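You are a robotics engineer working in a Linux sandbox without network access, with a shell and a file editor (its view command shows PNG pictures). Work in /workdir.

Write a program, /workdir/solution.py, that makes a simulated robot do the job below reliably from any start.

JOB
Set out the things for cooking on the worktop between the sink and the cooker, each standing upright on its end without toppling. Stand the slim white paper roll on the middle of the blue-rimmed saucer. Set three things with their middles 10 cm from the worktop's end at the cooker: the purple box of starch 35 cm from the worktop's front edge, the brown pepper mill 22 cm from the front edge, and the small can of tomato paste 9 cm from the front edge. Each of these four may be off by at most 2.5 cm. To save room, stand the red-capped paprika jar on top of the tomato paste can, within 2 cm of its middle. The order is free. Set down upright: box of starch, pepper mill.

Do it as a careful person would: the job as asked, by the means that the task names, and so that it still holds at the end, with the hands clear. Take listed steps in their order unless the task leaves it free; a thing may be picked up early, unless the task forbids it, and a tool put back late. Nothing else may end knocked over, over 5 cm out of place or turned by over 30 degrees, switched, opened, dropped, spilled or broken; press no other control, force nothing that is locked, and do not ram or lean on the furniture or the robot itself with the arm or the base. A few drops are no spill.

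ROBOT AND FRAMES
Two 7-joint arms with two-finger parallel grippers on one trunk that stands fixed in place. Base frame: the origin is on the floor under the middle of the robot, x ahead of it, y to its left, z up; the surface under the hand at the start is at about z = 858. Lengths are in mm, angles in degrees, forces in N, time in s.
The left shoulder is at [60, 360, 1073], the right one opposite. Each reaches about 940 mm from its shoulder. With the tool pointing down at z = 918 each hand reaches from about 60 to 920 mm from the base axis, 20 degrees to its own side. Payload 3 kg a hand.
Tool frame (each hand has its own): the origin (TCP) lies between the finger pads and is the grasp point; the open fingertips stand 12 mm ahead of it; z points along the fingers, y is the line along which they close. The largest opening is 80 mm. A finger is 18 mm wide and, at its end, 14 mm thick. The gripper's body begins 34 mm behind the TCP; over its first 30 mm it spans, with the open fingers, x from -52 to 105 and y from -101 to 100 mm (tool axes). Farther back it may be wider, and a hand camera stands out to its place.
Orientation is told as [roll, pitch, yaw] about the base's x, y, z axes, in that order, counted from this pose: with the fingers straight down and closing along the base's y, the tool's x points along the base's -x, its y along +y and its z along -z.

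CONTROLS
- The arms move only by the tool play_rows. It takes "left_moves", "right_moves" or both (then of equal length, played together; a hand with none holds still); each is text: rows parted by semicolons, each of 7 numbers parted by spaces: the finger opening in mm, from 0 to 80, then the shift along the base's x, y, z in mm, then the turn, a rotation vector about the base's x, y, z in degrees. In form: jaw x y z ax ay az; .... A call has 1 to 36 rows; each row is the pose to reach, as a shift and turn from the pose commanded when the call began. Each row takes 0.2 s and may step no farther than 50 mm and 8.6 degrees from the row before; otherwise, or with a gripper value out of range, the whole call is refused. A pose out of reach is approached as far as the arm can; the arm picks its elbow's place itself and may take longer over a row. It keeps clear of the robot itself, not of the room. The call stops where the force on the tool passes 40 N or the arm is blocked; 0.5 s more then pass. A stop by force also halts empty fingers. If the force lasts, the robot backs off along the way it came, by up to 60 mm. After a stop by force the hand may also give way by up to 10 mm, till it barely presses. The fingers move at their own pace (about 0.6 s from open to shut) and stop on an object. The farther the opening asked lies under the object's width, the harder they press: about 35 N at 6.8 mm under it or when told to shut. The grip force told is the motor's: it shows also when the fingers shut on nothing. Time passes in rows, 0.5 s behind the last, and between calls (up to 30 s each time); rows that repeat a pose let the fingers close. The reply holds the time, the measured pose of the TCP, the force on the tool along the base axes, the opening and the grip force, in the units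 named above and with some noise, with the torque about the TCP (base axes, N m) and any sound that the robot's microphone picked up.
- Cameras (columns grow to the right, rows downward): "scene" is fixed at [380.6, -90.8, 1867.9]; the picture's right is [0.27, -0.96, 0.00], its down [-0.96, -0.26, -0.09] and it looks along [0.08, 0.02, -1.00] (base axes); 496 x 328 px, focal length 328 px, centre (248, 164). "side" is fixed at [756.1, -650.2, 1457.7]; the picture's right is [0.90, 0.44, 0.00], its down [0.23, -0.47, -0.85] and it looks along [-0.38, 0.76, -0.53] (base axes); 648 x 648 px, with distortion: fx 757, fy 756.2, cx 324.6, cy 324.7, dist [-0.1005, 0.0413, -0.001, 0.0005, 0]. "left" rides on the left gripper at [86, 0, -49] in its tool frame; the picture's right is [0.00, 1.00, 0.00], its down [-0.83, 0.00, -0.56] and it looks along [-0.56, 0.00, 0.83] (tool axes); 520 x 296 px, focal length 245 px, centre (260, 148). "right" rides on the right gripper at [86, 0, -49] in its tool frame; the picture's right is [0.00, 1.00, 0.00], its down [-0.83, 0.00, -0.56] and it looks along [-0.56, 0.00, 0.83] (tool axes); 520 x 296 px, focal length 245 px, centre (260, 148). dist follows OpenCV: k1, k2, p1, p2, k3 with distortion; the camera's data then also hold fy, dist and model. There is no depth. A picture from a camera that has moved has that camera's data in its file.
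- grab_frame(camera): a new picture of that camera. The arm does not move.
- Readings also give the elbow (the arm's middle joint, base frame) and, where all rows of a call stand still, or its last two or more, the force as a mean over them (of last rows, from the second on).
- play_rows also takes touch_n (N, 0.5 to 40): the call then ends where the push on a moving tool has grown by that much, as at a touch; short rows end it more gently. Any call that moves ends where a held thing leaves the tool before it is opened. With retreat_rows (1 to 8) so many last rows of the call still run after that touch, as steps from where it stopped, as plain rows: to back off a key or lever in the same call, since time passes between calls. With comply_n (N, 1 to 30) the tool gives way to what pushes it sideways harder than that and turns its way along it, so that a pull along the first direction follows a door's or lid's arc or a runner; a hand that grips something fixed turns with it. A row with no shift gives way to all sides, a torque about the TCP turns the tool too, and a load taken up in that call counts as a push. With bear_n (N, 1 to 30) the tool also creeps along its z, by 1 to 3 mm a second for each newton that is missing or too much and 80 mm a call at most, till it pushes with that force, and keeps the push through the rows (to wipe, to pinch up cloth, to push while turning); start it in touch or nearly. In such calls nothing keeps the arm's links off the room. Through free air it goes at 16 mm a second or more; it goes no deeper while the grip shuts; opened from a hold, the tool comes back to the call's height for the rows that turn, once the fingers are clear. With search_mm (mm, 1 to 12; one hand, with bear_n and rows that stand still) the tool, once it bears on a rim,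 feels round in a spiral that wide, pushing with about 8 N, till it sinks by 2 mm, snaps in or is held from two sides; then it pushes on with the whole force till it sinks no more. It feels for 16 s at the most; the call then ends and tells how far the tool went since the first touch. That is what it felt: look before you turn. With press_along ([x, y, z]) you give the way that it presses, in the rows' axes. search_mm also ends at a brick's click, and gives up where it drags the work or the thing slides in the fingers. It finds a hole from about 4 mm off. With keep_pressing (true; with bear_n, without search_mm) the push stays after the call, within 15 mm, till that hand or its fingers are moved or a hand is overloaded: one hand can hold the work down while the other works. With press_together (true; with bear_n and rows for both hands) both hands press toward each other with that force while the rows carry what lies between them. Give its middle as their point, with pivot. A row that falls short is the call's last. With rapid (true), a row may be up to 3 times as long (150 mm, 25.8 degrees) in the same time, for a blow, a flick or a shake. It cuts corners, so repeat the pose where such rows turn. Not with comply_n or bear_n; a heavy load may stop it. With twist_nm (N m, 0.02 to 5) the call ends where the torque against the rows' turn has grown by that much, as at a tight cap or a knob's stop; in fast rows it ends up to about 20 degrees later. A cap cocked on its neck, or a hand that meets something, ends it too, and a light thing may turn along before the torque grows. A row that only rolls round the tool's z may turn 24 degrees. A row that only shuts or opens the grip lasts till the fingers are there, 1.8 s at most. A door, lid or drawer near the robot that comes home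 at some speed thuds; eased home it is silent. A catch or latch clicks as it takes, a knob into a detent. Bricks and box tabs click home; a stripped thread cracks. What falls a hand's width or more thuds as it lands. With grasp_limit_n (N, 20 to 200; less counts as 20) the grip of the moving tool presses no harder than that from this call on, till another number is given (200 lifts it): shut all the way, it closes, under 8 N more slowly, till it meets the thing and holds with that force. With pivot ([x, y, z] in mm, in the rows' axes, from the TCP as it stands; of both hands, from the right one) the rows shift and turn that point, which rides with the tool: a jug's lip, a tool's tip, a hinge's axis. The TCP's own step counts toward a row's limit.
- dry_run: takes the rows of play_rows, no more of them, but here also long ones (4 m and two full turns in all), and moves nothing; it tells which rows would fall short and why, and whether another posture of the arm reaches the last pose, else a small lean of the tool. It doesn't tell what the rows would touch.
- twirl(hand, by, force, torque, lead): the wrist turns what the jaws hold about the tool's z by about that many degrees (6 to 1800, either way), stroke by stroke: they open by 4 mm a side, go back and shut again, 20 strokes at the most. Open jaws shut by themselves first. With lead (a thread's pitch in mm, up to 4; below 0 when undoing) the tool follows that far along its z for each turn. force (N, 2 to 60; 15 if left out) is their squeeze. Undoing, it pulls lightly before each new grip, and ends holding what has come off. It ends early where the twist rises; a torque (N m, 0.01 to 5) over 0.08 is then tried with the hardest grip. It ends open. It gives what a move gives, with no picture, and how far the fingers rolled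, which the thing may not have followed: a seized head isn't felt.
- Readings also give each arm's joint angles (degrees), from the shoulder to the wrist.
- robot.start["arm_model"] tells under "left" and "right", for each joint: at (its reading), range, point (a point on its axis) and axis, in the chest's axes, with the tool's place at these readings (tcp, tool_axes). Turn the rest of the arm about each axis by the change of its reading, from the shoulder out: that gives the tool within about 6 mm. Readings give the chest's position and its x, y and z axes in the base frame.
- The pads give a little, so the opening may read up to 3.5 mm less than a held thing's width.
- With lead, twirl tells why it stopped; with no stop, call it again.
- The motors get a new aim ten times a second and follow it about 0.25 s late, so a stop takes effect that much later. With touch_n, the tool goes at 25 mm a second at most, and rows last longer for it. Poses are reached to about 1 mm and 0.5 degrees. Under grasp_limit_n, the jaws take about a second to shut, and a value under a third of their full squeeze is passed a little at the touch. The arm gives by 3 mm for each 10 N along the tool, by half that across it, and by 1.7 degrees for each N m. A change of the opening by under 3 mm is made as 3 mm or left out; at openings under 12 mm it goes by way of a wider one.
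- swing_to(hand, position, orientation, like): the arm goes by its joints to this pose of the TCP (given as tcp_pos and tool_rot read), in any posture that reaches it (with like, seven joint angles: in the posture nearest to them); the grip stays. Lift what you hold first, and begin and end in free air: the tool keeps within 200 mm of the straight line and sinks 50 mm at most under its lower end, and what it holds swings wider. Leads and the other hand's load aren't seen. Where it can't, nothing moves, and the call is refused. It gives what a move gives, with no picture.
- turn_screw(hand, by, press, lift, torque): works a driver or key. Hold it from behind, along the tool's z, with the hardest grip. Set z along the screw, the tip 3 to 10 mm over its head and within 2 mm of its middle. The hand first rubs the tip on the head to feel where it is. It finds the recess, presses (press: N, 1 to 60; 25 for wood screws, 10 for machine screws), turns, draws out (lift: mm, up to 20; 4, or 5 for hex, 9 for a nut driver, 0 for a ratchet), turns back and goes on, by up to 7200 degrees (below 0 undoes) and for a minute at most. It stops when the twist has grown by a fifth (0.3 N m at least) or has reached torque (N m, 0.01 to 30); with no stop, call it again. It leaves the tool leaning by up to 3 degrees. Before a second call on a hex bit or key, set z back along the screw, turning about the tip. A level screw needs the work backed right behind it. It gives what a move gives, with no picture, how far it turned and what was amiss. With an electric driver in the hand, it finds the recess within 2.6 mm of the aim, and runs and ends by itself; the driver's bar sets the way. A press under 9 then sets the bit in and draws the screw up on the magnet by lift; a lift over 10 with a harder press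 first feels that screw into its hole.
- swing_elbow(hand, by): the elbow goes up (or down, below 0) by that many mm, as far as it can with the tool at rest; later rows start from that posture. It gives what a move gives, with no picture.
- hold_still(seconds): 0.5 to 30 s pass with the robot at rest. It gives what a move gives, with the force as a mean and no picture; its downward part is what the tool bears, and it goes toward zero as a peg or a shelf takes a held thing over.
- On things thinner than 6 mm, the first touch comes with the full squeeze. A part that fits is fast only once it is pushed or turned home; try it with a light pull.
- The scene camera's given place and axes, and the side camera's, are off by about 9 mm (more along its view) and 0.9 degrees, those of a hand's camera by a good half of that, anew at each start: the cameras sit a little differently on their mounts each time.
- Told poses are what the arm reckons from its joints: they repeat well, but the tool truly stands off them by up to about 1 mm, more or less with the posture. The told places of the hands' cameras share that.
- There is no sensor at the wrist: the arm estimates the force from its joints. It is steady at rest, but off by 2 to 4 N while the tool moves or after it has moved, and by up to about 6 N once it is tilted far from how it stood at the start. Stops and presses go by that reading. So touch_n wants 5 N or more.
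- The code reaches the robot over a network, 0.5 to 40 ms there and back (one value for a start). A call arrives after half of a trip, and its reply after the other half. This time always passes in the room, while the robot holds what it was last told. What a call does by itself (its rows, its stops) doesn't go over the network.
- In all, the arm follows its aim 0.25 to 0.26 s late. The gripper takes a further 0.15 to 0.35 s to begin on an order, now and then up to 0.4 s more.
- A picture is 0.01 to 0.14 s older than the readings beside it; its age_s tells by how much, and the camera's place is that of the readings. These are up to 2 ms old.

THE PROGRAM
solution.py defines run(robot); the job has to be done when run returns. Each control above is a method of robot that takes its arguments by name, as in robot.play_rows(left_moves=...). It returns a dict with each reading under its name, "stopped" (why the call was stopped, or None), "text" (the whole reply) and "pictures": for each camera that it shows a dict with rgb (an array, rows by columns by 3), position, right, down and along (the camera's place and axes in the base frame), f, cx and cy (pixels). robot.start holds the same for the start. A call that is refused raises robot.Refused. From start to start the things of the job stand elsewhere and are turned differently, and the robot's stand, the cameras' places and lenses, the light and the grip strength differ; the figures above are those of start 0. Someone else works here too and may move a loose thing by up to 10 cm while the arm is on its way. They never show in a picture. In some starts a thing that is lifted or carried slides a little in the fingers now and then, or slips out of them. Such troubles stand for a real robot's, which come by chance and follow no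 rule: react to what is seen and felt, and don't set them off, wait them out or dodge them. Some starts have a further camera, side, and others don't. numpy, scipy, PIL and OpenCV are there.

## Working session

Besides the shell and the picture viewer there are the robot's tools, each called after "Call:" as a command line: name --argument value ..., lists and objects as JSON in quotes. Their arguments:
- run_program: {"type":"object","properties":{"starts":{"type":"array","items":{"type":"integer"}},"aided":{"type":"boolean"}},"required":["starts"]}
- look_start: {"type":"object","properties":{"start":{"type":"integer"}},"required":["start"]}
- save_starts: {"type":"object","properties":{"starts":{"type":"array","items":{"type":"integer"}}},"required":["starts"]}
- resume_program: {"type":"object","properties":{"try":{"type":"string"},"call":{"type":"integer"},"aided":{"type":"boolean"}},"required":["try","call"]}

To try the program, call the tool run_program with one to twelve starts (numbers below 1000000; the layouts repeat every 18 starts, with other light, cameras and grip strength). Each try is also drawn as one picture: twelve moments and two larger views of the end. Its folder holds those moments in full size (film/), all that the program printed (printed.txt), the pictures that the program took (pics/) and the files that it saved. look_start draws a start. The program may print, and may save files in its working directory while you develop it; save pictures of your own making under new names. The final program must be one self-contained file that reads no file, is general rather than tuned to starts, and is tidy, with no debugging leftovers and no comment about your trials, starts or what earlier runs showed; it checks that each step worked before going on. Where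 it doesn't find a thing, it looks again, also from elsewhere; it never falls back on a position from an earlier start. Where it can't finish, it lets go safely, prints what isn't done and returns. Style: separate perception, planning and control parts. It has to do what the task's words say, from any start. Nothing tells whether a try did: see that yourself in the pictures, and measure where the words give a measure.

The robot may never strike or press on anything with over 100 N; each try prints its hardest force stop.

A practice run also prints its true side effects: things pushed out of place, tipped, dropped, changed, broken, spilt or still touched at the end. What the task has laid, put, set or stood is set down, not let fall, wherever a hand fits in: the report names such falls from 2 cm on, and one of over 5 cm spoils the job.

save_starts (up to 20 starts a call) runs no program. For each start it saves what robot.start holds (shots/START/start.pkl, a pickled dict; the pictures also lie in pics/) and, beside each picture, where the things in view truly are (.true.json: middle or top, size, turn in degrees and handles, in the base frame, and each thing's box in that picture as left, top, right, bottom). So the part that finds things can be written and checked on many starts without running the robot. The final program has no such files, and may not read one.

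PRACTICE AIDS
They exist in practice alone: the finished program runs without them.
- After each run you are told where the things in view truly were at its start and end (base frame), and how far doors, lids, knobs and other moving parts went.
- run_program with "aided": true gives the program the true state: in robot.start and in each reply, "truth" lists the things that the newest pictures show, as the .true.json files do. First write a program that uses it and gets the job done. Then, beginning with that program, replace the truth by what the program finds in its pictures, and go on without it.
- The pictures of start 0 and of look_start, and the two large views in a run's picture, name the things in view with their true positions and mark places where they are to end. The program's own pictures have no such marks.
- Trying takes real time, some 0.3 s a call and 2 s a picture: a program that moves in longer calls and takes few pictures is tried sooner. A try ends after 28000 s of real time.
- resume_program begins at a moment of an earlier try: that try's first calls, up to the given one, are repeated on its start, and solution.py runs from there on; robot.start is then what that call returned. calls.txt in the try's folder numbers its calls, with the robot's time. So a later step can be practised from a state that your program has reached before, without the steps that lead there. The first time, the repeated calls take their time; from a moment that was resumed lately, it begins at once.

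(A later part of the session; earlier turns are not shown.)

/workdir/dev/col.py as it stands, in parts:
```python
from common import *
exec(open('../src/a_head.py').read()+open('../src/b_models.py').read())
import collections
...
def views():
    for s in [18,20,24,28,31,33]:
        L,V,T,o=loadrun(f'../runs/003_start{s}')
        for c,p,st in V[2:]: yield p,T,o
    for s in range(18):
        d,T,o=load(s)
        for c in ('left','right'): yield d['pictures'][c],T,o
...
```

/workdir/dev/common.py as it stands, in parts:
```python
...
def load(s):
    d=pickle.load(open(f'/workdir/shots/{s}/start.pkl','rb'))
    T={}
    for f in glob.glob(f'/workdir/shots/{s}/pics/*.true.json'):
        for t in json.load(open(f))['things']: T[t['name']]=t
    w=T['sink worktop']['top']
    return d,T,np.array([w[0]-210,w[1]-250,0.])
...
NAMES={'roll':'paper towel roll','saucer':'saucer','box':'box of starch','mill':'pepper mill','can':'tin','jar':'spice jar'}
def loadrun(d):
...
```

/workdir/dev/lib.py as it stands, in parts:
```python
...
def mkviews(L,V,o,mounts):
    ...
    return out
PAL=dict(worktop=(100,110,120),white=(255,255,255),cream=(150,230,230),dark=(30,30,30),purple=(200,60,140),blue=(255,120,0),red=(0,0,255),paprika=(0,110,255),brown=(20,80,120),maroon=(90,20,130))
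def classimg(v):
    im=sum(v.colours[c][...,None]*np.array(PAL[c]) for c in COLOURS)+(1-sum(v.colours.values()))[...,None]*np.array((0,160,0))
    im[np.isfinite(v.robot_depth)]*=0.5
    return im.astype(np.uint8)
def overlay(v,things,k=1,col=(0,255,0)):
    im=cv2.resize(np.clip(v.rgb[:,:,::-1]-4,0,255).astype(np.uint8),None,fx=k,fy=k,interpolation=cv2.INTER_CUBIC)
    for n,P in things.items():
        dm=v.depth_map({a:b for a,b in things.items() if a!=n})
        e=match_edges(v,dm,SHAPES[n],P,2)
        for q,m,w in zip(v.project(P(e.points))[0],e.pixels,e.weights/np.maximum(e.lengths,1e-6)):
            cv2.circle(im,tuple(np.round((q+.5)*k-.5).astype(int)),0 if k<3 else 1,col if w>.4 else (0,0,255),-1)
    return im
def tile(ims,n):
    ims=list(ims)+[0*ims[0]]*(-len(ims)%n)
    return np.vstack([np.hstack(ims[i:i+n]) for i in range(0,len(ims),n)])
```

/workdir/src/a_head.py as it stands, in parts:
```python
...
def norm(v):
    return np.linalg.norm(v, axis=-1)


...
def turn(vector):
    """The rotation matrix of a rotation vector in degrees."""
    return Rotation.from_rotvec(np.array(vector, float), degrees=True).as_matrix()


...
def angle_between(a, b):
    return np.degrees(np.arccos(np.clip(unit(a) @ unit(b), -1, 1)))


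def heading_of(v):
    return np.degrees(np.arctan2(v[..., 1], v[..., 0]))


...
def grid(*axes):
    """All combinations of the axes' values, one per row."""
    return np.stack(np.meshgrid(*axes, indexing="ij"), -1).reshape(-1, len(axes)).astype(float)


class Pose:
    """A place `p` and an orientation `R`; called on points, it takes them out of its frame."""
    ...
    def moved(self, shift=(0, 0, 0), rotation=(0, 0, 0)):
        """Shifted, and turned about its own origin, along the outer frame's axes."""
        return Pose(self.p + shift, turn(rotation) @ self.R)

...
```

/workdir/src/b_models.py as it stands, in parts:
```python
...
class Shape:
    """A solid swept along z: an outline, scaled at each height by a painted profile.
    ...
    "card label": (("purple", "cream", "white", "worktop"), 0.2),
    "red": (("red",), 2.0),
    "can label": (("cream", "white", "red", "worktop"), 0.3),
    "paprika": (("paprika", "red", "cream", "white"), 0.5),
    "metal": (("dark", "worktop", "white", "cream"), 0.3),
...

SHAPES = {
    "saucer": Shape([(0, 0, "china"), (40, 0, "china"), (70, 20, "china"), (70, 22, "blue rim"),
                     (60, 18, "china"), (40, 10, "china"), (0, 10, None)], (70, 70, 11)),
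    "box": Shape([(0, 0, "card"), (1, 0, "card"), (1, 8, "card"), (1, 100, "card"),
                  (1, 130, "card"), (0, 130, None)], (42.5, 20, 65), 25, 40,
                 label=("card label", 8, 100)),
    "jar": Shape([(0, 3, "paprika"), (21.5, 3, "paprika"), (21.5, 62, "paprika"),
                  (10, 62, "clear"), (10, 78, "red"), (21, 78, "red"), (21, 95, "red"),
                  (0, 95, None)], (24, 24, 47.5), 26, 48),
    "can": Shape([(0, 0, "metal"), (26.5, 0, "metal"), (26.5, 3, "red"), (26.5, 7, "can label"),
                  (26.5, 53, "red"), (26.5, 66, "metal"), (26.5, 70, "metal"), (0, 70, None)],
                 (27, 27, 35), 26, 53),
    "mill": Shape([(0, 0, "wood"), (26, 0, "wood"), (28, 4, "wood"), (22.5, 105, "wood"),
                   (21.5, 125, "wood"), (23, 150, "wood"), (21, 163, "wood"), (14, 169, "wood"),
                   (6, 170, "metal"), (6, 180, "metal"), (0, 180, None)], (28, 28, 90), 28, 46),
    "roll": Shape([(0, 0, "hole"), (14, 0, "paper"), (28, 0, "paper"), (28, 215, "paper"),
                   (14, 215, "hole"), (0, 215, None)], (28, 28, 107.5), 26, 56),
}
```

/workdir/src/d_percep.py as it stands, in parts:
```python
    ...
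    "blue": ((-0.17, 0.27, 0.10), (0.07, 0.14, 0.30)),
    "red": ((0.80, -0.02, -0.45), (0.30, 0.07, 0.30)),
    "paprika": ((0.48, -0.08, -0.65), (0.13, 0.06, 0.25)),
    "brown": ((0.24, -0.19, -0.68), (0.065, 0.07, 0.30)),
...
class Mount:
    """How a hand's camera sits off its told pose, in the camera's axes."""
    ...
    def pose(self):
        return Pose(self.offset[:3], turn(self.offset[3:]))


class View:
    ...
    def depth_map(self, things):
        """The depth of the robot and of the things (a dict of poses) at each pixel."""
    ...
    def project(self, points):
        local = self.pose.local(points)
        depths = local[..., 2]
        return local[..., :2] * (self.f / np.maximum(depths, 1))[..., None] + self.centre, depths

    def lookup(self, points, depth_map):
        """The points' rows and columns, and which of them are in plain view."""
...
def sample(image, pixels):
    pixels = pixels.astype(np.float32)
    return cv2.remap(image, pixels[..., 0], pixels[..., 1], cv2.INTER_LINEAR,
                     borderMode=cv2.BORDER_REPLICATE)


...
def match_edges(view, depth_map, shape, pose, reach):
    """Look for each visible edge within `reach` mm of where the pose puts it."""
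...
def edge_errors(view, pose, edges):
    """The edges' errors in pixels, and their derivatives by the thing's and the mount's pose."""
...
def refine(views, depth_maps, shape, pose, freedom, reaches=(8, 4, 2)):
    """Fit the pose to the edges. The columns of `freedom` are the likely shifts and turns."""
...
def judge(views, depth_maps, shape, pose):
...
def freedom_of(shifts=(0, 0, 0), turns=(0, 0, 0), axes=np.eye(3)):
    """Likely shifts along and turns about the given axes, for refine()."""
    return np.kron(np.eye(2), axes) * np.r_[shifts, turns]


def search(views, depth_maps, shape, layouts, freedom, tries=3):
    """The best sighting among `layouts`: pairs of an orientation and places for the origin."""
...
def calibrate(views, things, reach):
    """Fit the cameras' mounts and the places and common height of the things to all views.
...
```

View /workdir/dev/m1.png

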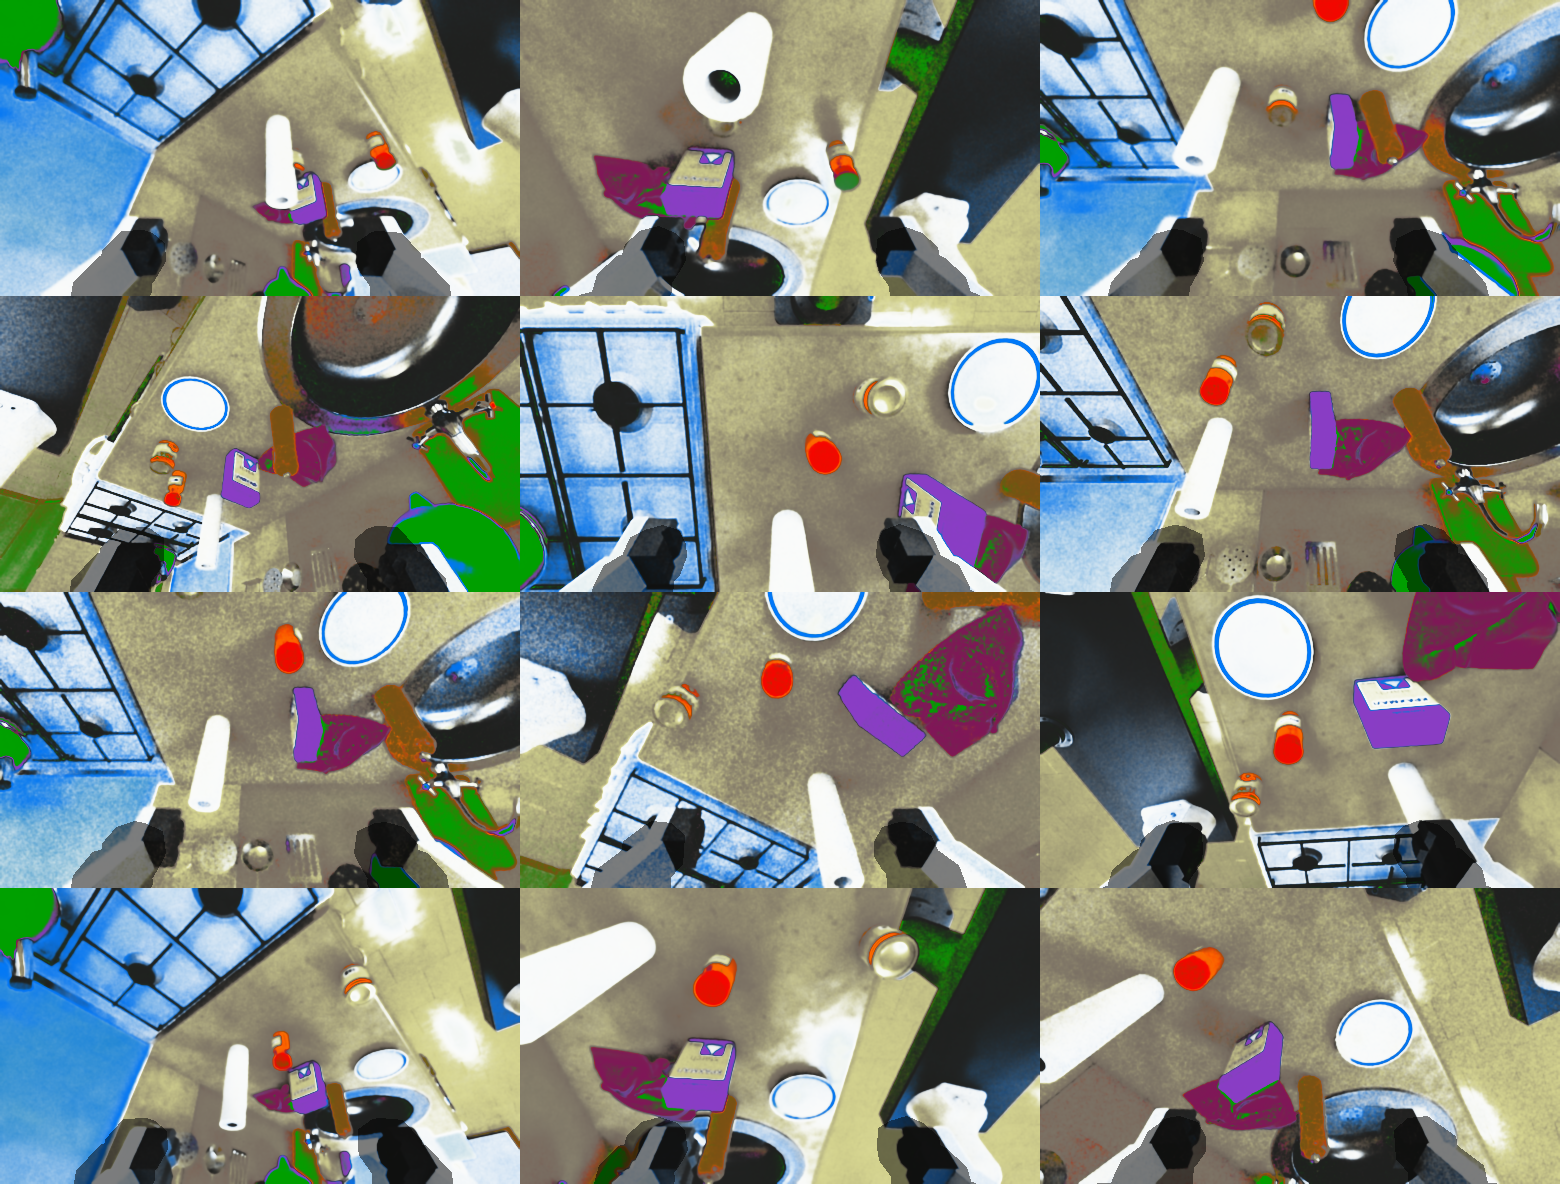

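```bash
cd /workdir/dev; cat > t2.py <<'E'
from lib import *
W=700;H=300
rows=[]
for k in (3,6,10):
  A=np.full((H,W,3),255,np.uint8);B=A.copy()
  for s in [18,20,24,28,31,33]:
    L,V,T,o=loadrun(f'../runs/003_start{s}')
    v=mkviews(L,[V[k]],o,{h:Mount() for h in HANDS})[0]
    us=np.arange(-70,70,1.);vs=np.arange(20,300,3.)
    for im,P,ax in ((A,grid(us,vs,[868]).reshape(len(us),len(vs),3),1),(B,grid(np.arange(40,250,3.),us,[868]).reshape(-1,len(us),3),0)):
        f=np.median(sample(v.features,v.project(P+o)[0]),ax)
        for c,(col,sc) in enumerate([((0,0,255),500),((255,0,0),500),((0,140,0),100)]):
            cv2.polylines(im,[np.stack([(us+70)*5,H/2-f[:,c]*sc],-1).astype(np.int32)],False,col,1)
        cv2.line(im,(350,0),(350,H),(0,0,0),1);cv2.line(im,(450,0),(450,H),(180,180,180),1)
  rows.append(np.hstack([A,B]))
cv2.imwrite('m1.png',np.vstack(rows))
E
python3 t2.py
```

```text
(no output)
```

View /workdir/dev/m1.png

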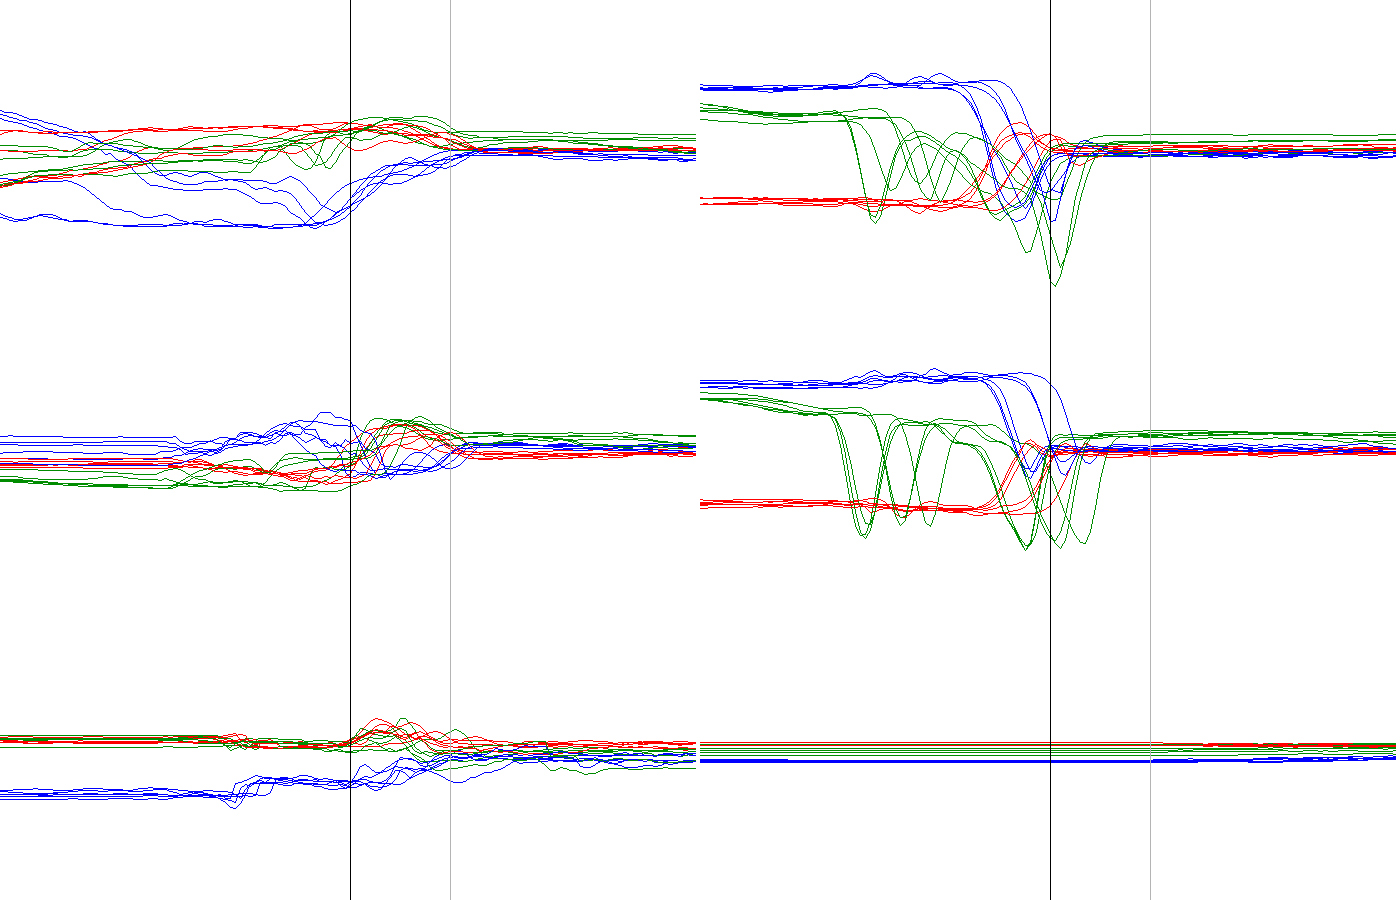

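```bash
cd /workdir/src; python3 - <<'E'
import re
s=open('b_models.py').read()
s=s.replace('''    "red": (("red",), 2.0),
    "can label": (("cream", "white", "red", "worktop"), 0.3),
''','''    "cap": (("red", "pale red"), 1.5),
    "band": (("red", "pale red", "paprika"), 2.0),
    "can label": (("cream", "white", "worktop"), 0.4),
''').replace('''(10, 78, "red"), (21, 78, "red"), (21, 95, "red")''','''(10, 78, "cap"), (21, 78, "cap"), (21, 95, "cap")''').replace('"red"), (26.5','"band"), (26.5')
s=s.replace('"paprika": (("paprika", "red", "cream", "white"), 0.5)','"paprika": (("paprika", "red", "pale red", "cream", "white"), 0.5)')
open('b_models.py','w').write(s)
s=open('d_percep.py').read()
s=s.replace('''    "paprika": ((0.48''','''    "pale red": ((0.30, -0.02, -0.15), (0.12, 0.055, 0.25)),
    "paprika": ((0.48''').replace('"red": ((0.80,','"red": ((0.90,')
open('d_percep.py','w').write(s)
E
cat > e_scene.py <<'E'

NOSE_WIDTH = 19  # of the warmer, brighter strip along the worktop's front edge


def colour_profile(views, frame, across, along, axis):
    """Median colour features over lines on the worktop's plane, `across` its `axis` (0 or 1)."""
    points = grid(across, along, [0])[:, [axis, 1 - axis, 2]].reshape(len(across), -1, 3)
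    points, layers = frame(points), []
    for view in views:
        seen = view.lookup(points, view.robot_depth)[2]
        layers.append(np.ma.masked_array(sample(view.features, view.project(points)[0]),
                                         np.repeat(~seen[..., None], 3, -1)))
    samples = np.ma.concatenate(layers, 1)
    profile = np.ma.median(samples, 1).filled(np.nan)
    profile[samples[..., 0].count(1) < 10] = np.nan
    return profile


def window(profile, start, stop):
    """At each index, the profile's mean from `start` to `stop` steps further on."""
    return np.mean([np.roll(profile, -k, 0) for k in range(start, stop)], 0)


def find_worktop(views, guess, reach):
    """The worktop's frame near a guess, or None.

    Its origin is the front corner at the cooker, x runs to the wall and y to the sink.
    """
    across, best = np.arange(-reach - 80, reach + 80.0), (0.4, None)
    within = np.abs(across) <= reach
    for skew in np.linspace(-1, 1, 17) * reach / 25:
        frame = guess.moved(rotation=skew * UP)
        profile = colour_profile(views, frame, across, np.arange(60, 560, 5), 0)
        step = (window(profile, NOSE_WIDTH - 9, NOSE_WIDTH - 1)
                - window(profile, NOSE_WIDTH + 2, NOSE_WIDTH + 10)) / (0.04, -0.04, 0.12)
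        cast = window(norm(profile[:, :2]), NOSE_WIDTH + 2, 70)
        response = np.nan_to_num((step.mean(1) + step.min(1)) / 2 * np.exp(-(cast / 0.05) ** 2))
        if response[within].max() > best[0]:
            best = response[within].max(), frame @ Pose((across[np.argmax(response * within)], 0, 0))
    if best[1] is None:
        return None
    profile = colour_profile(views, best[1], across, np.arange(40, 300, 4), 1)
    cooler = window(profile, -70, -20) - window(profile, 5, 55)
    cooler = np.clip((cooler[:, 1] - cooler[:, 0]) / 0.2, 0, 1)
    even = np.exp(-(window(norm(profile[:, :2]), 5, 55) / 0.05) ** 2)
    gap = window(profile, -5, -1)[:, 2]
    rise = np.minimum(window(profile, 1, 5), window(profile, 4, 20))[:, 2] - gap
    response = np.nan_to_num(cooler * even * rise) * within
    return best[1] @ Pose((0, across[np.argmax(response)], 0)) if response.max() > 0.08 else None


def tilt_of(pose):
    return angle_between(pose.R[:, 2], UP)


def middle_of(name, pose):
    return pose((0, 0, SHAPES[name].height / 2))


class Scene:
    """Where the worktop and the things are, kept up to date from views."""

    AREA = (10, 520), (10, 700)  # of the worktop, in its frame, where things are looked for
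    SUPPORTS = {"roll": ("saucer", 10.0), "jar": ("can", 70.0)}  # stands on what, how high

    def __init__(self, worktop):
        self.worktop = worktop
        self.things = {}
        self.cloth = np.zeros((0, 3))

    def spots(self, step):
        return self.worktop(grid(*[np.arange(low, high, step) for low, high in self.AREA], [0]))

    def others(self, name):
        return {other: pose for other, pose in self.things.items() if other != name}

    def _standing(self, name):
        shape = SHAPES[name]
        if not shape.round:
            return [(turn(yaw * UP), self.spots(14)) for yaw in range(0, 180, 18)]
        places = self.spots(9)
        support, height = self.SUPPORTS.get(name, (None, 0))
        if support in self.things and tilt_of(self.things[support]) < 10:
            offsets = grid(*[range(-18, 19, 6)] * 2, [height])
            beside = (norm(places - self.things[support].p)
                      > min(SHAPES[support].radius, 40) + shape.radius - 10)
            places = np.vstack([places[beside], self.things[support].p + offsets])
        return [(np.eye(3), places)]

    def _lying(self, name):
        shape, layouts = SHAPES[name], []
        for roll in (0,) if shape.round else (0, 90):
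            for heading in range(0, 360, 15):
                axes = turn(heading * UP) @ turn([0, 90, 0]) @ turn(roll * UP)
                lift = shape.half[roll // 90] * UP - axes[:, 2] * shape.height / 2
                layouts.append((axes, self.spots(14) + lift))
        return layouts

    def sight(self, name, views):
        """The best sighting of a thing: standing if possible, else toppled."""
        shape = SHAPES[name]
        maps = [view.depth_map(self.others(name)) for view in views]
        level = freedom_of((8, 8, 0), (0, 0, 0 if shape.round else 8))
        best = search(views, maps, shape, self._standing(name), level)
        if best.quality < 0.7 and name != "saucer":
            fallen = search(views, maps, shape, self._lying(name),
                            freedom_of((8, 8, 4), (3, 3, 8)), tries=5)
            if fallen.sure and fallen.quality > best.quality + 0.05:
                return fallen
        return best

    def update(self, views, names):
        """Follow the things in the views. Returns the names of those that were made out.

        A thing that should show where it was, but shows nowhere, is dropped from `things`.
        """
        found = set()
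        for name in names:
            if name in self.things and self._follow(name, views):
                found.add(name)
        for name in [n for n in names if n not in found]:
            old = self.things.get(name)
            maps = [view.depth_map(self.others(name)) for view in views]
            if old and judge(views, maps, SHAPES[name], old).shown < 0.35:
                continue
            sighting = self.sight(name, views)
            if sighting.sure:
                self.things[name] = sighting.pose
                found.add(name)
            elif old:
                del self.things[name]
        return found

    def _follow(self, name, views):
        """Refine a thing that is still plainly where it was."""
        shape, old = SHAPES[name], self.things[name]
        maps = [view.depth_map(self.others(name)) for view in views]
        upright = tilt_of(old) < 10
        freedom = freedom_of((3, 3, 0), (0, 0, 0 if shape.round and upright else 3))
        sighting = judge(views, maps, shape, refine(views, maps, shape, old, freedom, (5, 2)))
        if sighting.sure and sighting.quality > 0.7 and norm(sighting.pose.p - old.p) < 6:
            self.things[name] = sighting.pose
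            return True
        return False

    def find_cloth(self, views):
        """Mark the spots of the worktop that all views show covered by the dark red rag."""
        spots = self.spots(15) + 15 * UP
        red, seen = np.zeros(len(spots)), np.zeros(len(spots))
        for view in views:
            rows, columns, plain = view.lookup(spots, view.depth_map(self.things))
            red += plain * (view.colours["maroon"][rows, columns] > 0.3)
            seen += plain
        self.cloth = spots[(red >= 2) & (red > 0.7 * seen)]

E
cd ../dev; sed -i "s/paprika=(0,110,255)/paprika=(0,110,255),**{'pale red':(150,150,255)}/" lib.py; cat > t3.py <<'E'
from lib import *
import time,sys
np.set_printoptions(precision=1,suppress=True,linewidth=200)
for s in [18,20,24,28,31,33]:
    L,V,T,o=loadrun(f'../runs/003_start{s}')
    mounts={h:Mount() for h in HANDS}
    t0=time.time()
    vs=mkviews(L,V[2:],np.array([340,-270,0.]),mounts)
    w=find_worktop(vs[:2],Pose((340,-270,860)),180)
    print('==',s,'worktop',w and (w.p-o,heading_of(w.R[:,0]).round(1)),round(time.time()-t0,1))
    vs=mkviews(L,V[2:],w.p*[1,1,0],mounts)
    sc=Scene(w);t0=time.time()
    for n in SHAPES:
        g=sc.sight(n,vs[2:]); sc.things[n]=g.pose
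        print(' ',n,g.pose.p[:2]-T[NAMES[n]]['centre'][:2],round(g.quality,2),round(g.shown,1),int(tilt_of(g.pose)),end=';')
    print(round(time.time()-t0,1));t0=time.time()
    for r in (12,5,3): sc.things=calibrate(vs,sc.things,r)
    z=sc.things['box'].p[2]
    print('  cal',mounts['left'].offset,mounts['right'].offset,round(z,1),round(time.time()-t0,1))
    w.p[2]=z
    w2=find_worktop([vs[4],vs[8]],w,25)
    print('  fine',w2 and (w2.p-o,heading_of(w2.R[:,0]).round(1)),[tuple((P.p[:2]-T[NAMES[n]]['centre'][:2]).round(1).tolist()) for n,P in sc.things.items()])
    pickle.dump(({h:m.offset for h,m in mounts.items()},{n:(P.p,P.R) for n,P in sc.things.items()}),open(f'cal{s}.pkl','wb'))
    if s==int(sys.argv[1]): cv2.imwrite('m1.png',tile([overlay(vs[k],sc.things,2) for k in (5,6,9,11)],2))
E
python3 t3.py 24
```

```text
== 18 worktop (array([ -8.8,  -0.1, 860. ]), np.float64(-0.9)) 1.2
  saucer [0.8 6. ] 0.64 8.6 0;  box [2.3 1.6] 0.62 9.9 0;  jar [ 0.7 -2.7] 0.7 10.0 0;  can [-2.  -0.2] 0.52 10.0 0;  mill [2.7 5.2] 0.64 7.5 0;  roll [ 2.2 -4.1] 0.75 8.3 0;19.4
  cal [-4.2 -2.  11.2 -0.1  0.2 -0. ] [ 0.4  4.8  0.7  0.1  0.1 -0. ] 868.7 1.5
  fine (array([  0.2,  -0.1, 868.7]), np.float64(0.1)) [(0.8, 0.4), (0.9, -0.4), (0.2, -0.0), (-0.2, 0.2), (1.5, 0.0), (0.5, -0.6)]
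== 20 worktop (array([  6.,  -1., 860.]), np.float64(0.0)) 1.0
  saucer [10.   2.6] 0.53 9.8 0;  box [ 1.  -0.7] 0.43 9.9 0;  jar [5.5 2.5] 0.52 9.7 0;  can [ 4.5 -1. ] 0.33 10.0 0;  mill [  3.  -10.9] 0.44 7.1 0;  roll [3.1 1.5] 0.58 7.5 0;27.9
  cal [  4.8  -1.3 -15.4   0.2   0.1  -0.3] [-2.7 -0.4  3.6  0.1  0.3 -0.1] 869.2 1.5
  fine (array([  2. ,  -1. , 869.2]), np.float64(0.4)) [(1.0, -0.5), (0.5, -0.5), (0.4, -0.2), (0.7, -0.0), (0.8, 0.6), (0.4, 0.1)]
== 24 worktop (array([ -2.,   5., 860.]), np.float64(0.0)) 0.9
  saucer [-2.  -3.5] 0.57 8.9 0;  box [-7.  -3.7] 0.47 9.8 0;  jar [-3.   0.2] 0.5 8.6 0;  can [ 2.2 -4.5] 0.33 10.0 0;  mill [-6.  -4.4] 0.4 9.1 0;  roll [-0.3  2.1] 0.51 9.1 0;27.1
  cal [ 4.7  1.1 -6.7 -0.2  0.4 -0.4] [ 2.2  3.1 -7.7 -0.1 -0.8  0.3] 869.2 1.4
  fine (array([  0. ,  -1. , 869.2]), np.float64(0.1)) [(0.4, -1.4), (-0.5, -0.7), (-0.1, -1.1), (-0.5, -0.6), (0.5, -1.4), (-0.3, -0.2)]
== 28 worktop (array([ -2.,   7., 860.]), np.float64(0.0)) 1.0
  saucer [-1.6  5.9] 0.59 9.0 0;  box [2.1 3.7] 0.53 9.9 0;  jar [-1.3  1.9] 0.53 10.0 0;  can [ 1.7 -2.9] 0.32 7.0 0;  mill [-1.9  6.8] 0.58 7.4 0;  roll [1.7 8.9] 0.58 8.7 0;27.5
  cal [-2.4  1.9  5.8 -0.2 -0.2  0.7] [-5.6  4.9 -8.   0.4 -0.4  0.2] 869.1 1.5
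  fine (array([ -3. ,   0. , 869.1]), np.float64(-0.2)) [(0.8, -0.4), (0.3, -0.7), (-0.1, 0.0), (0.1, 0.4), (0.8, -0.0), (-0.4, -0.6)]
== 31 worktop (array([ -4.,  -4., 860.]), np.float64(0.0)) 0.9
  saucer [1.2 0.6] 0.55 8.9 0;  box [ 0.5 -6.4] 0.51 9.7 0;  jar [ 1.9 -6.2] 0.53 10.0 0;  can [-4.  -8.1] 0.33 7.5 0;  mill [ 1.8 -6.8] 0.49 8.5 0;  roll [ 1.1 -2.8] 0.53 9.4 0;27.8
  cal [ 3.3  0.2 -4.9 -0.5  0.6 -0. ] [ 1.6  0.2 -3.1  0.6  0.2 -0. ] 867.8 1.5
  fine (array([ -0. ,   0. , 867.8]), np.float64(0.2)) [(-0.4, 0.7), (-0.4, 0.5), (-0.5, 0.8), (-0.4, 0.9), (-0.1, 0.7), (-0.4, 0.5)]
== 33 worktop (array([ -2.,   5., 860.]), np.float64(0.0)) 0.9
  saucer [-4.9 -3.7] 0.5 8.5 0;  box [-6.9 -4.2] 0.44 9.8 0;  jar [-6.5 -3.2] 0.46 10.0 0;  can [43.6 82.7] 0.01 8.4 0;  mill [-5.2 -6.5] 0.43 8.8 0;  roll [-11.   -2.6] 0.55 8.3 0;27.7
  cal [ 2.3  1.1 -7.7 -0.4  0.7 -0.4] [-6.6 -2.3  1.3  0.  -0.  -0.2] 868.7 1.5
  fine (array([  1.1,  -2. , 868.7]), np.float64(0.5)) [(-0.7, -0.5), (-0.5, -0.2), (-0.3, -0.0), (43.6, 82.7), (-0.2, 0.4), (0.1, 0.1)]
```

View /workdir/dev/m1.png

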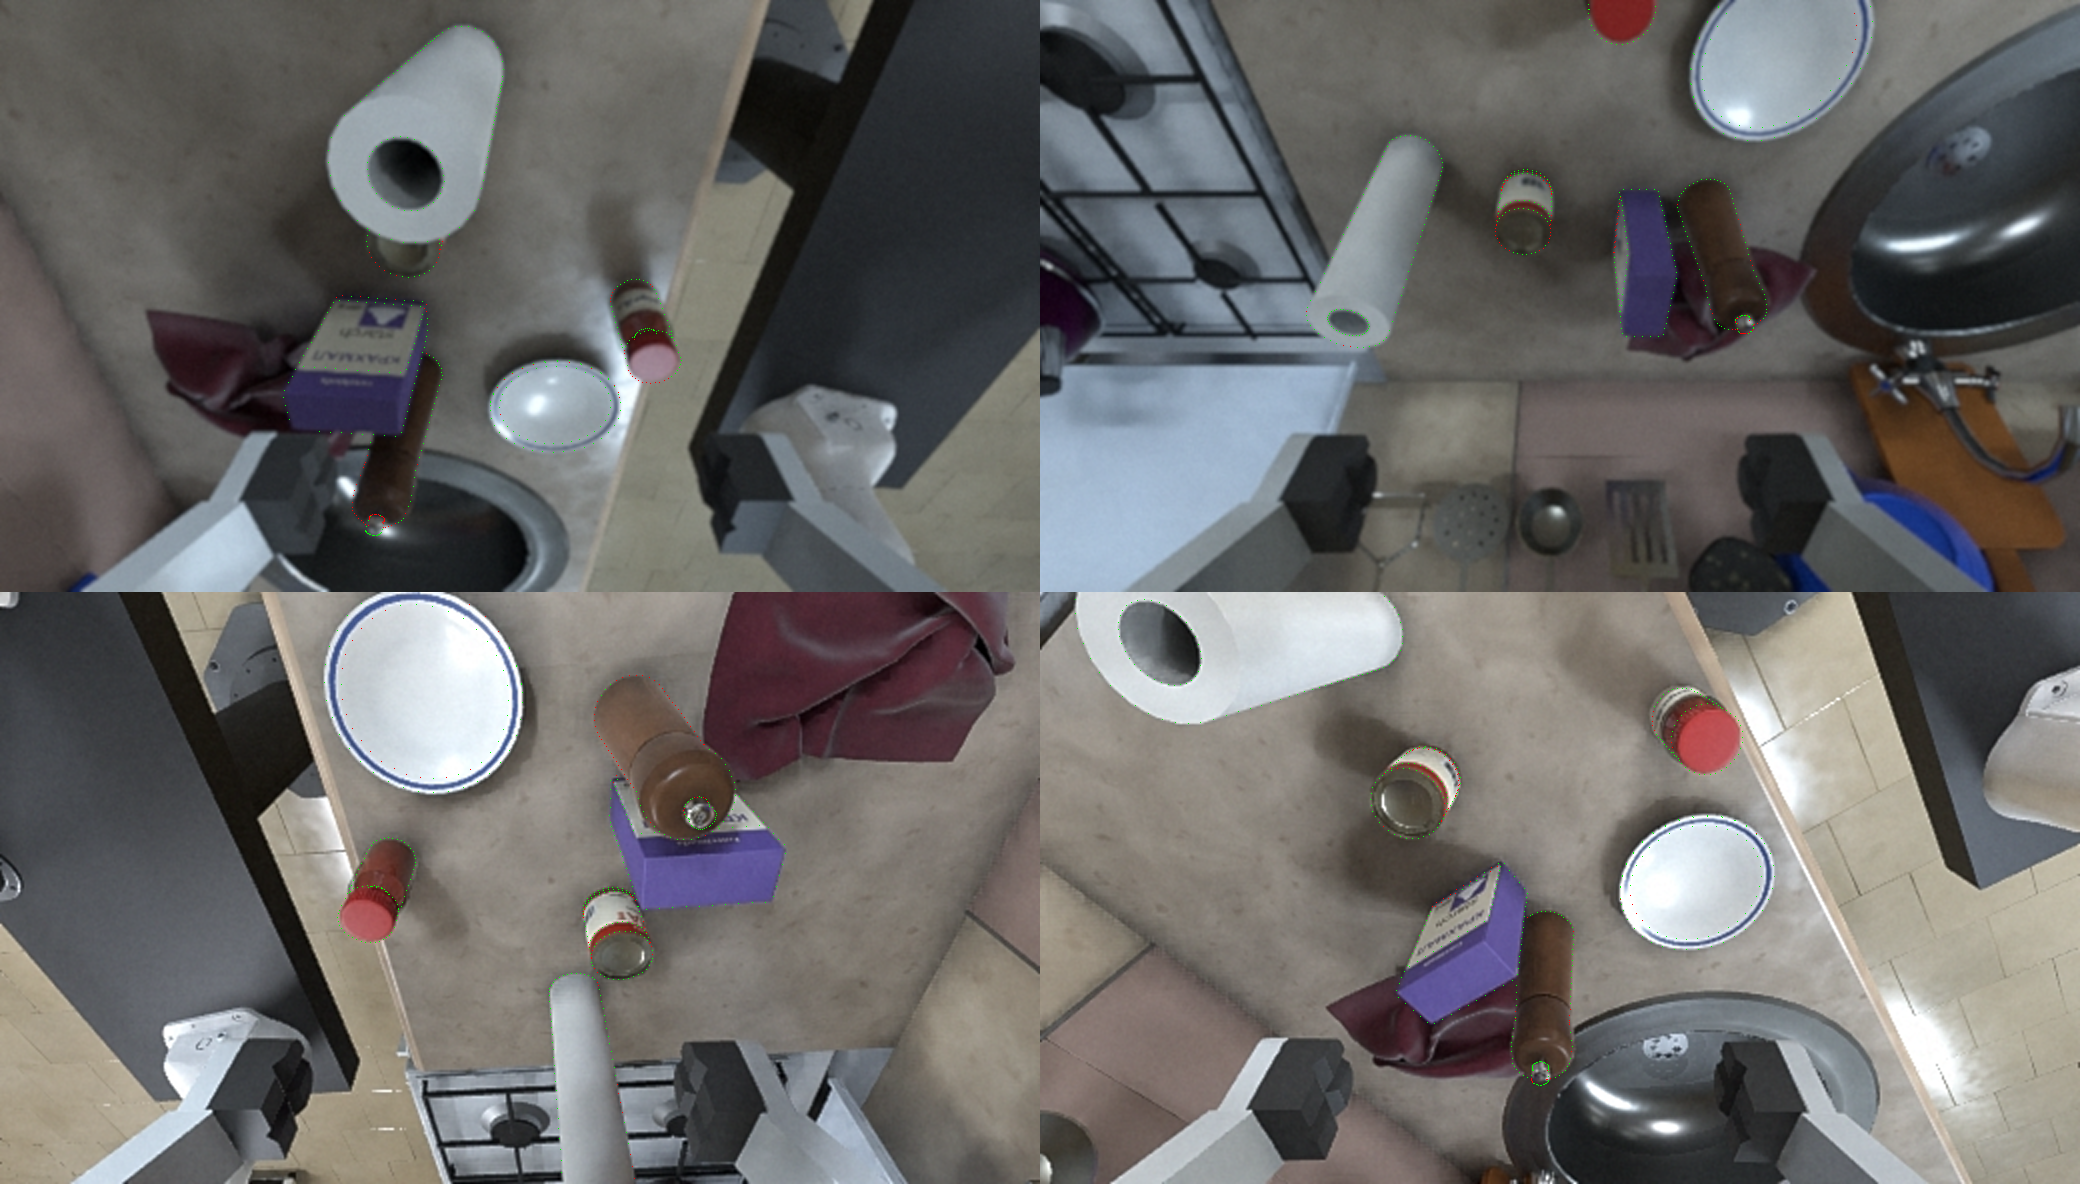

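```bash
cd /workdir/dev; cat > t4.py <<'E'
from lib import *
import collections
np.set_printoptions(precision=2,suppress=True,linewidth=200)
Q=collections.defaultdict(list);F=collections.defaultdict(list);E=collections.defaultdict(list);RES=collections.defaultdict(list)
for s in [18,20,24,28,31,33]:
    L,V,T,o=loadrun(f'../runs/003_start{s}')
    off,th=pickle.load(open(f'cal{s}.pkl','rb'))
    mounts={h:Mount() for h in HANDS}
    for h in HANDS: mounts[h].offset=off[h]
    vs=mkviews(L,V[2:],o,mounts)
    sc=Scene(Pose(o+[0,0,868]));sc.things={n:Pose([*T[NAMES[n]]['centre'][:2],868],turn([0,0,T[NAMES[n]]['yaw']])) for n in SHAPES}
    for v in vs[2:]:
        for n,sh in SHAPES.items():
            dm=[v.depth_map(sc.others(n))]
            fr=freedom_of((8,8,0),(0,0,0 if sh.round else 8))
            P=refine([v],dm,sh,sc.things[n],fr,(3,2))
            g=judge([v],dm,sh,P)
            if g.shown>0.4:
                Q[n].append(g.quality);E[n].append(norm(P.p-sc.things[n].p))
                e=match_edges(v,dm[0],sh,P,3);r=edge_errors(v,P,e)[0]*v.project(P(e.points))[1]/v.f
                for p,rr,w in zip(e.points,r,e.weights/np.maximum(e.lengths,1e-6)):
                    if w>.5 and sh.round: RES[n,round(p[2]),round(norm(p[:2]))].append(-rr)
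            lay=[(a,p[norm(p-sc.things[n].p)>70]) for a,p in sc._standing(n)]
            f=search([v],dm,sh,lay,fr)
            if f.shown>0.25 and norm(f.pose.p-sc.things[n].p)>15: F[n].append(f.quality)
for n in SHAPES:
    print(n,len(Q[n]),'true q',np.percentile(Q[n],[0,5,20,50]),'false q',np.percentile(F[n] or [0],[50,80,95,100]),'err',np.percentile(E[n],[50,90,100]))
    print('    ',[(k[1],k[2],round(float(np.median(v)),1)) for k,v in sorted(RES.items()) if k[0]==n and len(v)>60])
E
python3 t4.py
```

```text
saucer 57 true q [0.67 0.68 0.7  0.72] false q [0.38 0.44 0.49 0.51] err [1.53 2.6  4.12]
     [(18, 60, -3.1), (20, 70, 1.1), (21, 70, 0.9), (22, 70, 0.6)]
box 60 true q [0.77 0.79 0.81 0.84] false q [0.43 0.47 0.62 0.69] err [1.11 2.18 3.93]
     []
jar 60 true q [0.46 0.67 0.77 0.81] false q [0.42 0.48 0.54 0.55] err [0.92 2.04 2.52]
     [(3, 21, -1.4), (7, 22, -1.1), (16, 22, -0.8), (24, 22, -0.6), (32, 22, -0.5), (41, 22, -0.4), (49, 22, -0.1), (58, 22, -0.8), (62, 10, 1.3), (62, 21, -0.8), (78, 21, -0.6), (82, 21, -0.8), (91, 21, -0.9), (95, 21, -1.0)]
can 51 true q [0.04 0.18 0.56 0.65] false q [0.03 0.07 0.34 0.47] err [1.14 2.32 3.59]
     [(0, 26, -2.3), (2, 26, 0.5), (3, 26, 2.0), (7, 26, 0.4), (11, 26, 0.9), (18, 26, 0.9), (26, 26, 1.2), (53, 26, 0.0), (66, 26, 0.2), (70, 26, 0.0)]
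mill 51 true q [0.35 0.48 0.58 0.66] false q [0.48 0.54 0.64 0.77] err [1.38 2.52 4.71]
     [(0, 26, 0.1), (2, 27, 0.0), (4, 28, -0.3), (8, 28, -1.5), (17, 27, -1.6), (25, 27, -1.4), (33, 26, -1.4), (42, 26, -1.8), (50, 25, -1.7), (59, 25, -1.9), (67, 25, -1.5), (76, 24, -1.1), (84, 24, -1.6), (92, 23, -1.4), (101, 23, -1.4), (108, 22, -2.0), (122, 22, -1.7), (129, 22, -1.4), (138, 22, -1.3), (146, 23, -1.1), (150, 23, -0.6), (153, 22, -0.3), (163, 21, -0.8), (170, 6, 0.7), (172, 6, 0.1), (178, 6, 0.5), (180, 6, -1.2)]
roll 58 true q [0.62 0.72 0.84 0.93] false q [0.62 0.69 0.79 0.82] err [1.45 2.77 4.32]
     [(0, 28, 0.1), (4, 28, -0.0), (13, 28, 0.0), (22, 28, 0.1), (31, 28, 0.1), (40, 28, 0.1), (49, 28, 0.0), (58, 28, 0.0), (67, 28, 0.0), (76, 28, 0.0), (85, 28, 0.1), (94, 28, 0.0), (103, 28, 0.0), (112, 28, 0.0), (121, 28, -0.0), (130, 28, 0.1), (139, 28, 0.0), (148, 28, -0.0), (157, 28, 0.1), (166, 28, 0.0), (175, 28, 0.1), (184, 28, 0.0), (193, 28, 0.0), (202, 28, -0.1), (211, 28, -0.1), (215, 14, 0.4), (215, 28, 0.1)]
```

```bash
cd /workdir/src; python3 - <<'E'
s=open('b_models.py').read()
a=s.index('SHAPES = {')
s=s[:a]+'''SHAPES = {
    "saucer": Shape([(0, 0, "china"), (40, 0, "china"), (70.5, 20, "china"),
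                     (70.5, 22, "blue rim"), (63, 19, "china"), (40, 10, "china"), (0, 10, None)],
                    (70, 70, 11)),
    "box": Shape([(0, 0, "card"), (1, 0, "card"), (1, 8, "card"), (1, 100, "card"),
                  (1, 130, "card"), (0, 130, None)], (42.5, 20, 65), 25, 40,
                 label=("card label", 8, 100)),
    "jar": Shape([(0, 4, "paprika"), (21, 4, "paprika"), (21, 62, "paprika"), (10, 62, "clear"),
                  (10, 78, "cap"), (20.2, 78, "cap"), (20.2, 95, "cap"), (0, 95, None)],
                 (24, 24, 47.5), 26, 48),
    "can": Shape([(0, 2, "metal"), (27, 2, "band"), (27, 7, "can label"), (27, 53, "band"),
                  (27, 66, "metal"), (26.5, 70, "metal"), (0, 70, None)], (27, 27, 35), 26, 53),
    "mill": Shape([(0, 0, "wood"), (26, 0, "wood"), (27, 4, "wood"), (21, 105, "wood"),
                   (20, 125, "wood"), (22.3, 150, "wood"), (20.3, 163, "wood"), (14, 169, "wood"),
                   (6, 170, "metal"), (6, 179, "metal"), (0, 179, None)], (28, 28, 90), 28, 45),
    "roll": Shape([(0, 0, "hole"), (14, 0, "paper"), (28, 0, "paper"), (28, 215, "paper"),
                   (14, 215, "hole"), (0, 215, None)], (28, 28, 107.5), 26, 56),
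}

'''
open('b_models.py','w').write(s)
E
cd ../dev; python3 - <<'E'
s=open('t4.py').read()
s=s.replace("for s in [18","BAD=[]\ndef crop(v,n,P,txt):\n    c=v.project(middle_of(n,P))[0];M=np.array([[1,0,110-2*c[0]],[0,1,110-2*c[1]]])\n    a=cv2.warpAffine(overlay(v,{n:P},2),M,(220,220));b=cv2.warpAffine(cv2.resize(classimg(v),None,fx=2,fy=2),M,(220,220));cv2.putText(a,txt,(2,12),0,.45,(0,255,255));BAD.append(np.vstack([a,b]))\nfor s in [18",1)
s=s.replace("                Q[n].append(g.quality)","                if g.quality<0.53: crop(v,n,P,f'T {n} {g.quality:.2f} {g.shown:.2f}')\n                Q[n].append(g.quality)")
s=s.replace("F[n].append(f.quality)","F[n].append(f.quality);f.quality>0.72 and crop(v,n,f.pose,f'F {n} {f.quality:.2f} {f.shown:.2f}')")
s=s.replace("    print('    ',[","    0 and print('    ',[")
s+="cv2.imwrite('m1.png',tile(BAD[:27],9))\n"
open('t4.py','w').write(s)
E
python3 t4.py
```

```text
saucer 57 true q [0.73 0.75 0.82 0.84] false q [0.38 0.44 0.49 0.54] err [1.45 2.28 4.23]
box 60 true q [0.77 0.79 0.81 0.84] false q [0.43 0.47 0.62 0.69] err [1.11 2.23 3.93]
jar 60 true q [0.47 0.69 0.82 0.87] false q [0.39 0.47 0.5  0.58] err [0.85 1.8  3.13]
can 51 true q [0.04 0.16 0.55 0.65] false q [0.03 0.38 0.45 0.45] err [1.21 2.11 4.01]
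mill 51 true q [0.36 0.49 0.64 0.72] false q [0.48 0.55 0.64 0.79] err [1.18 2.6  4.7 ]
roll 58 true q [0.62 0.72 0.84 0.93] false q [0.62 0.69 0.79 0.82] err [1.45 2.77 4.32]
```

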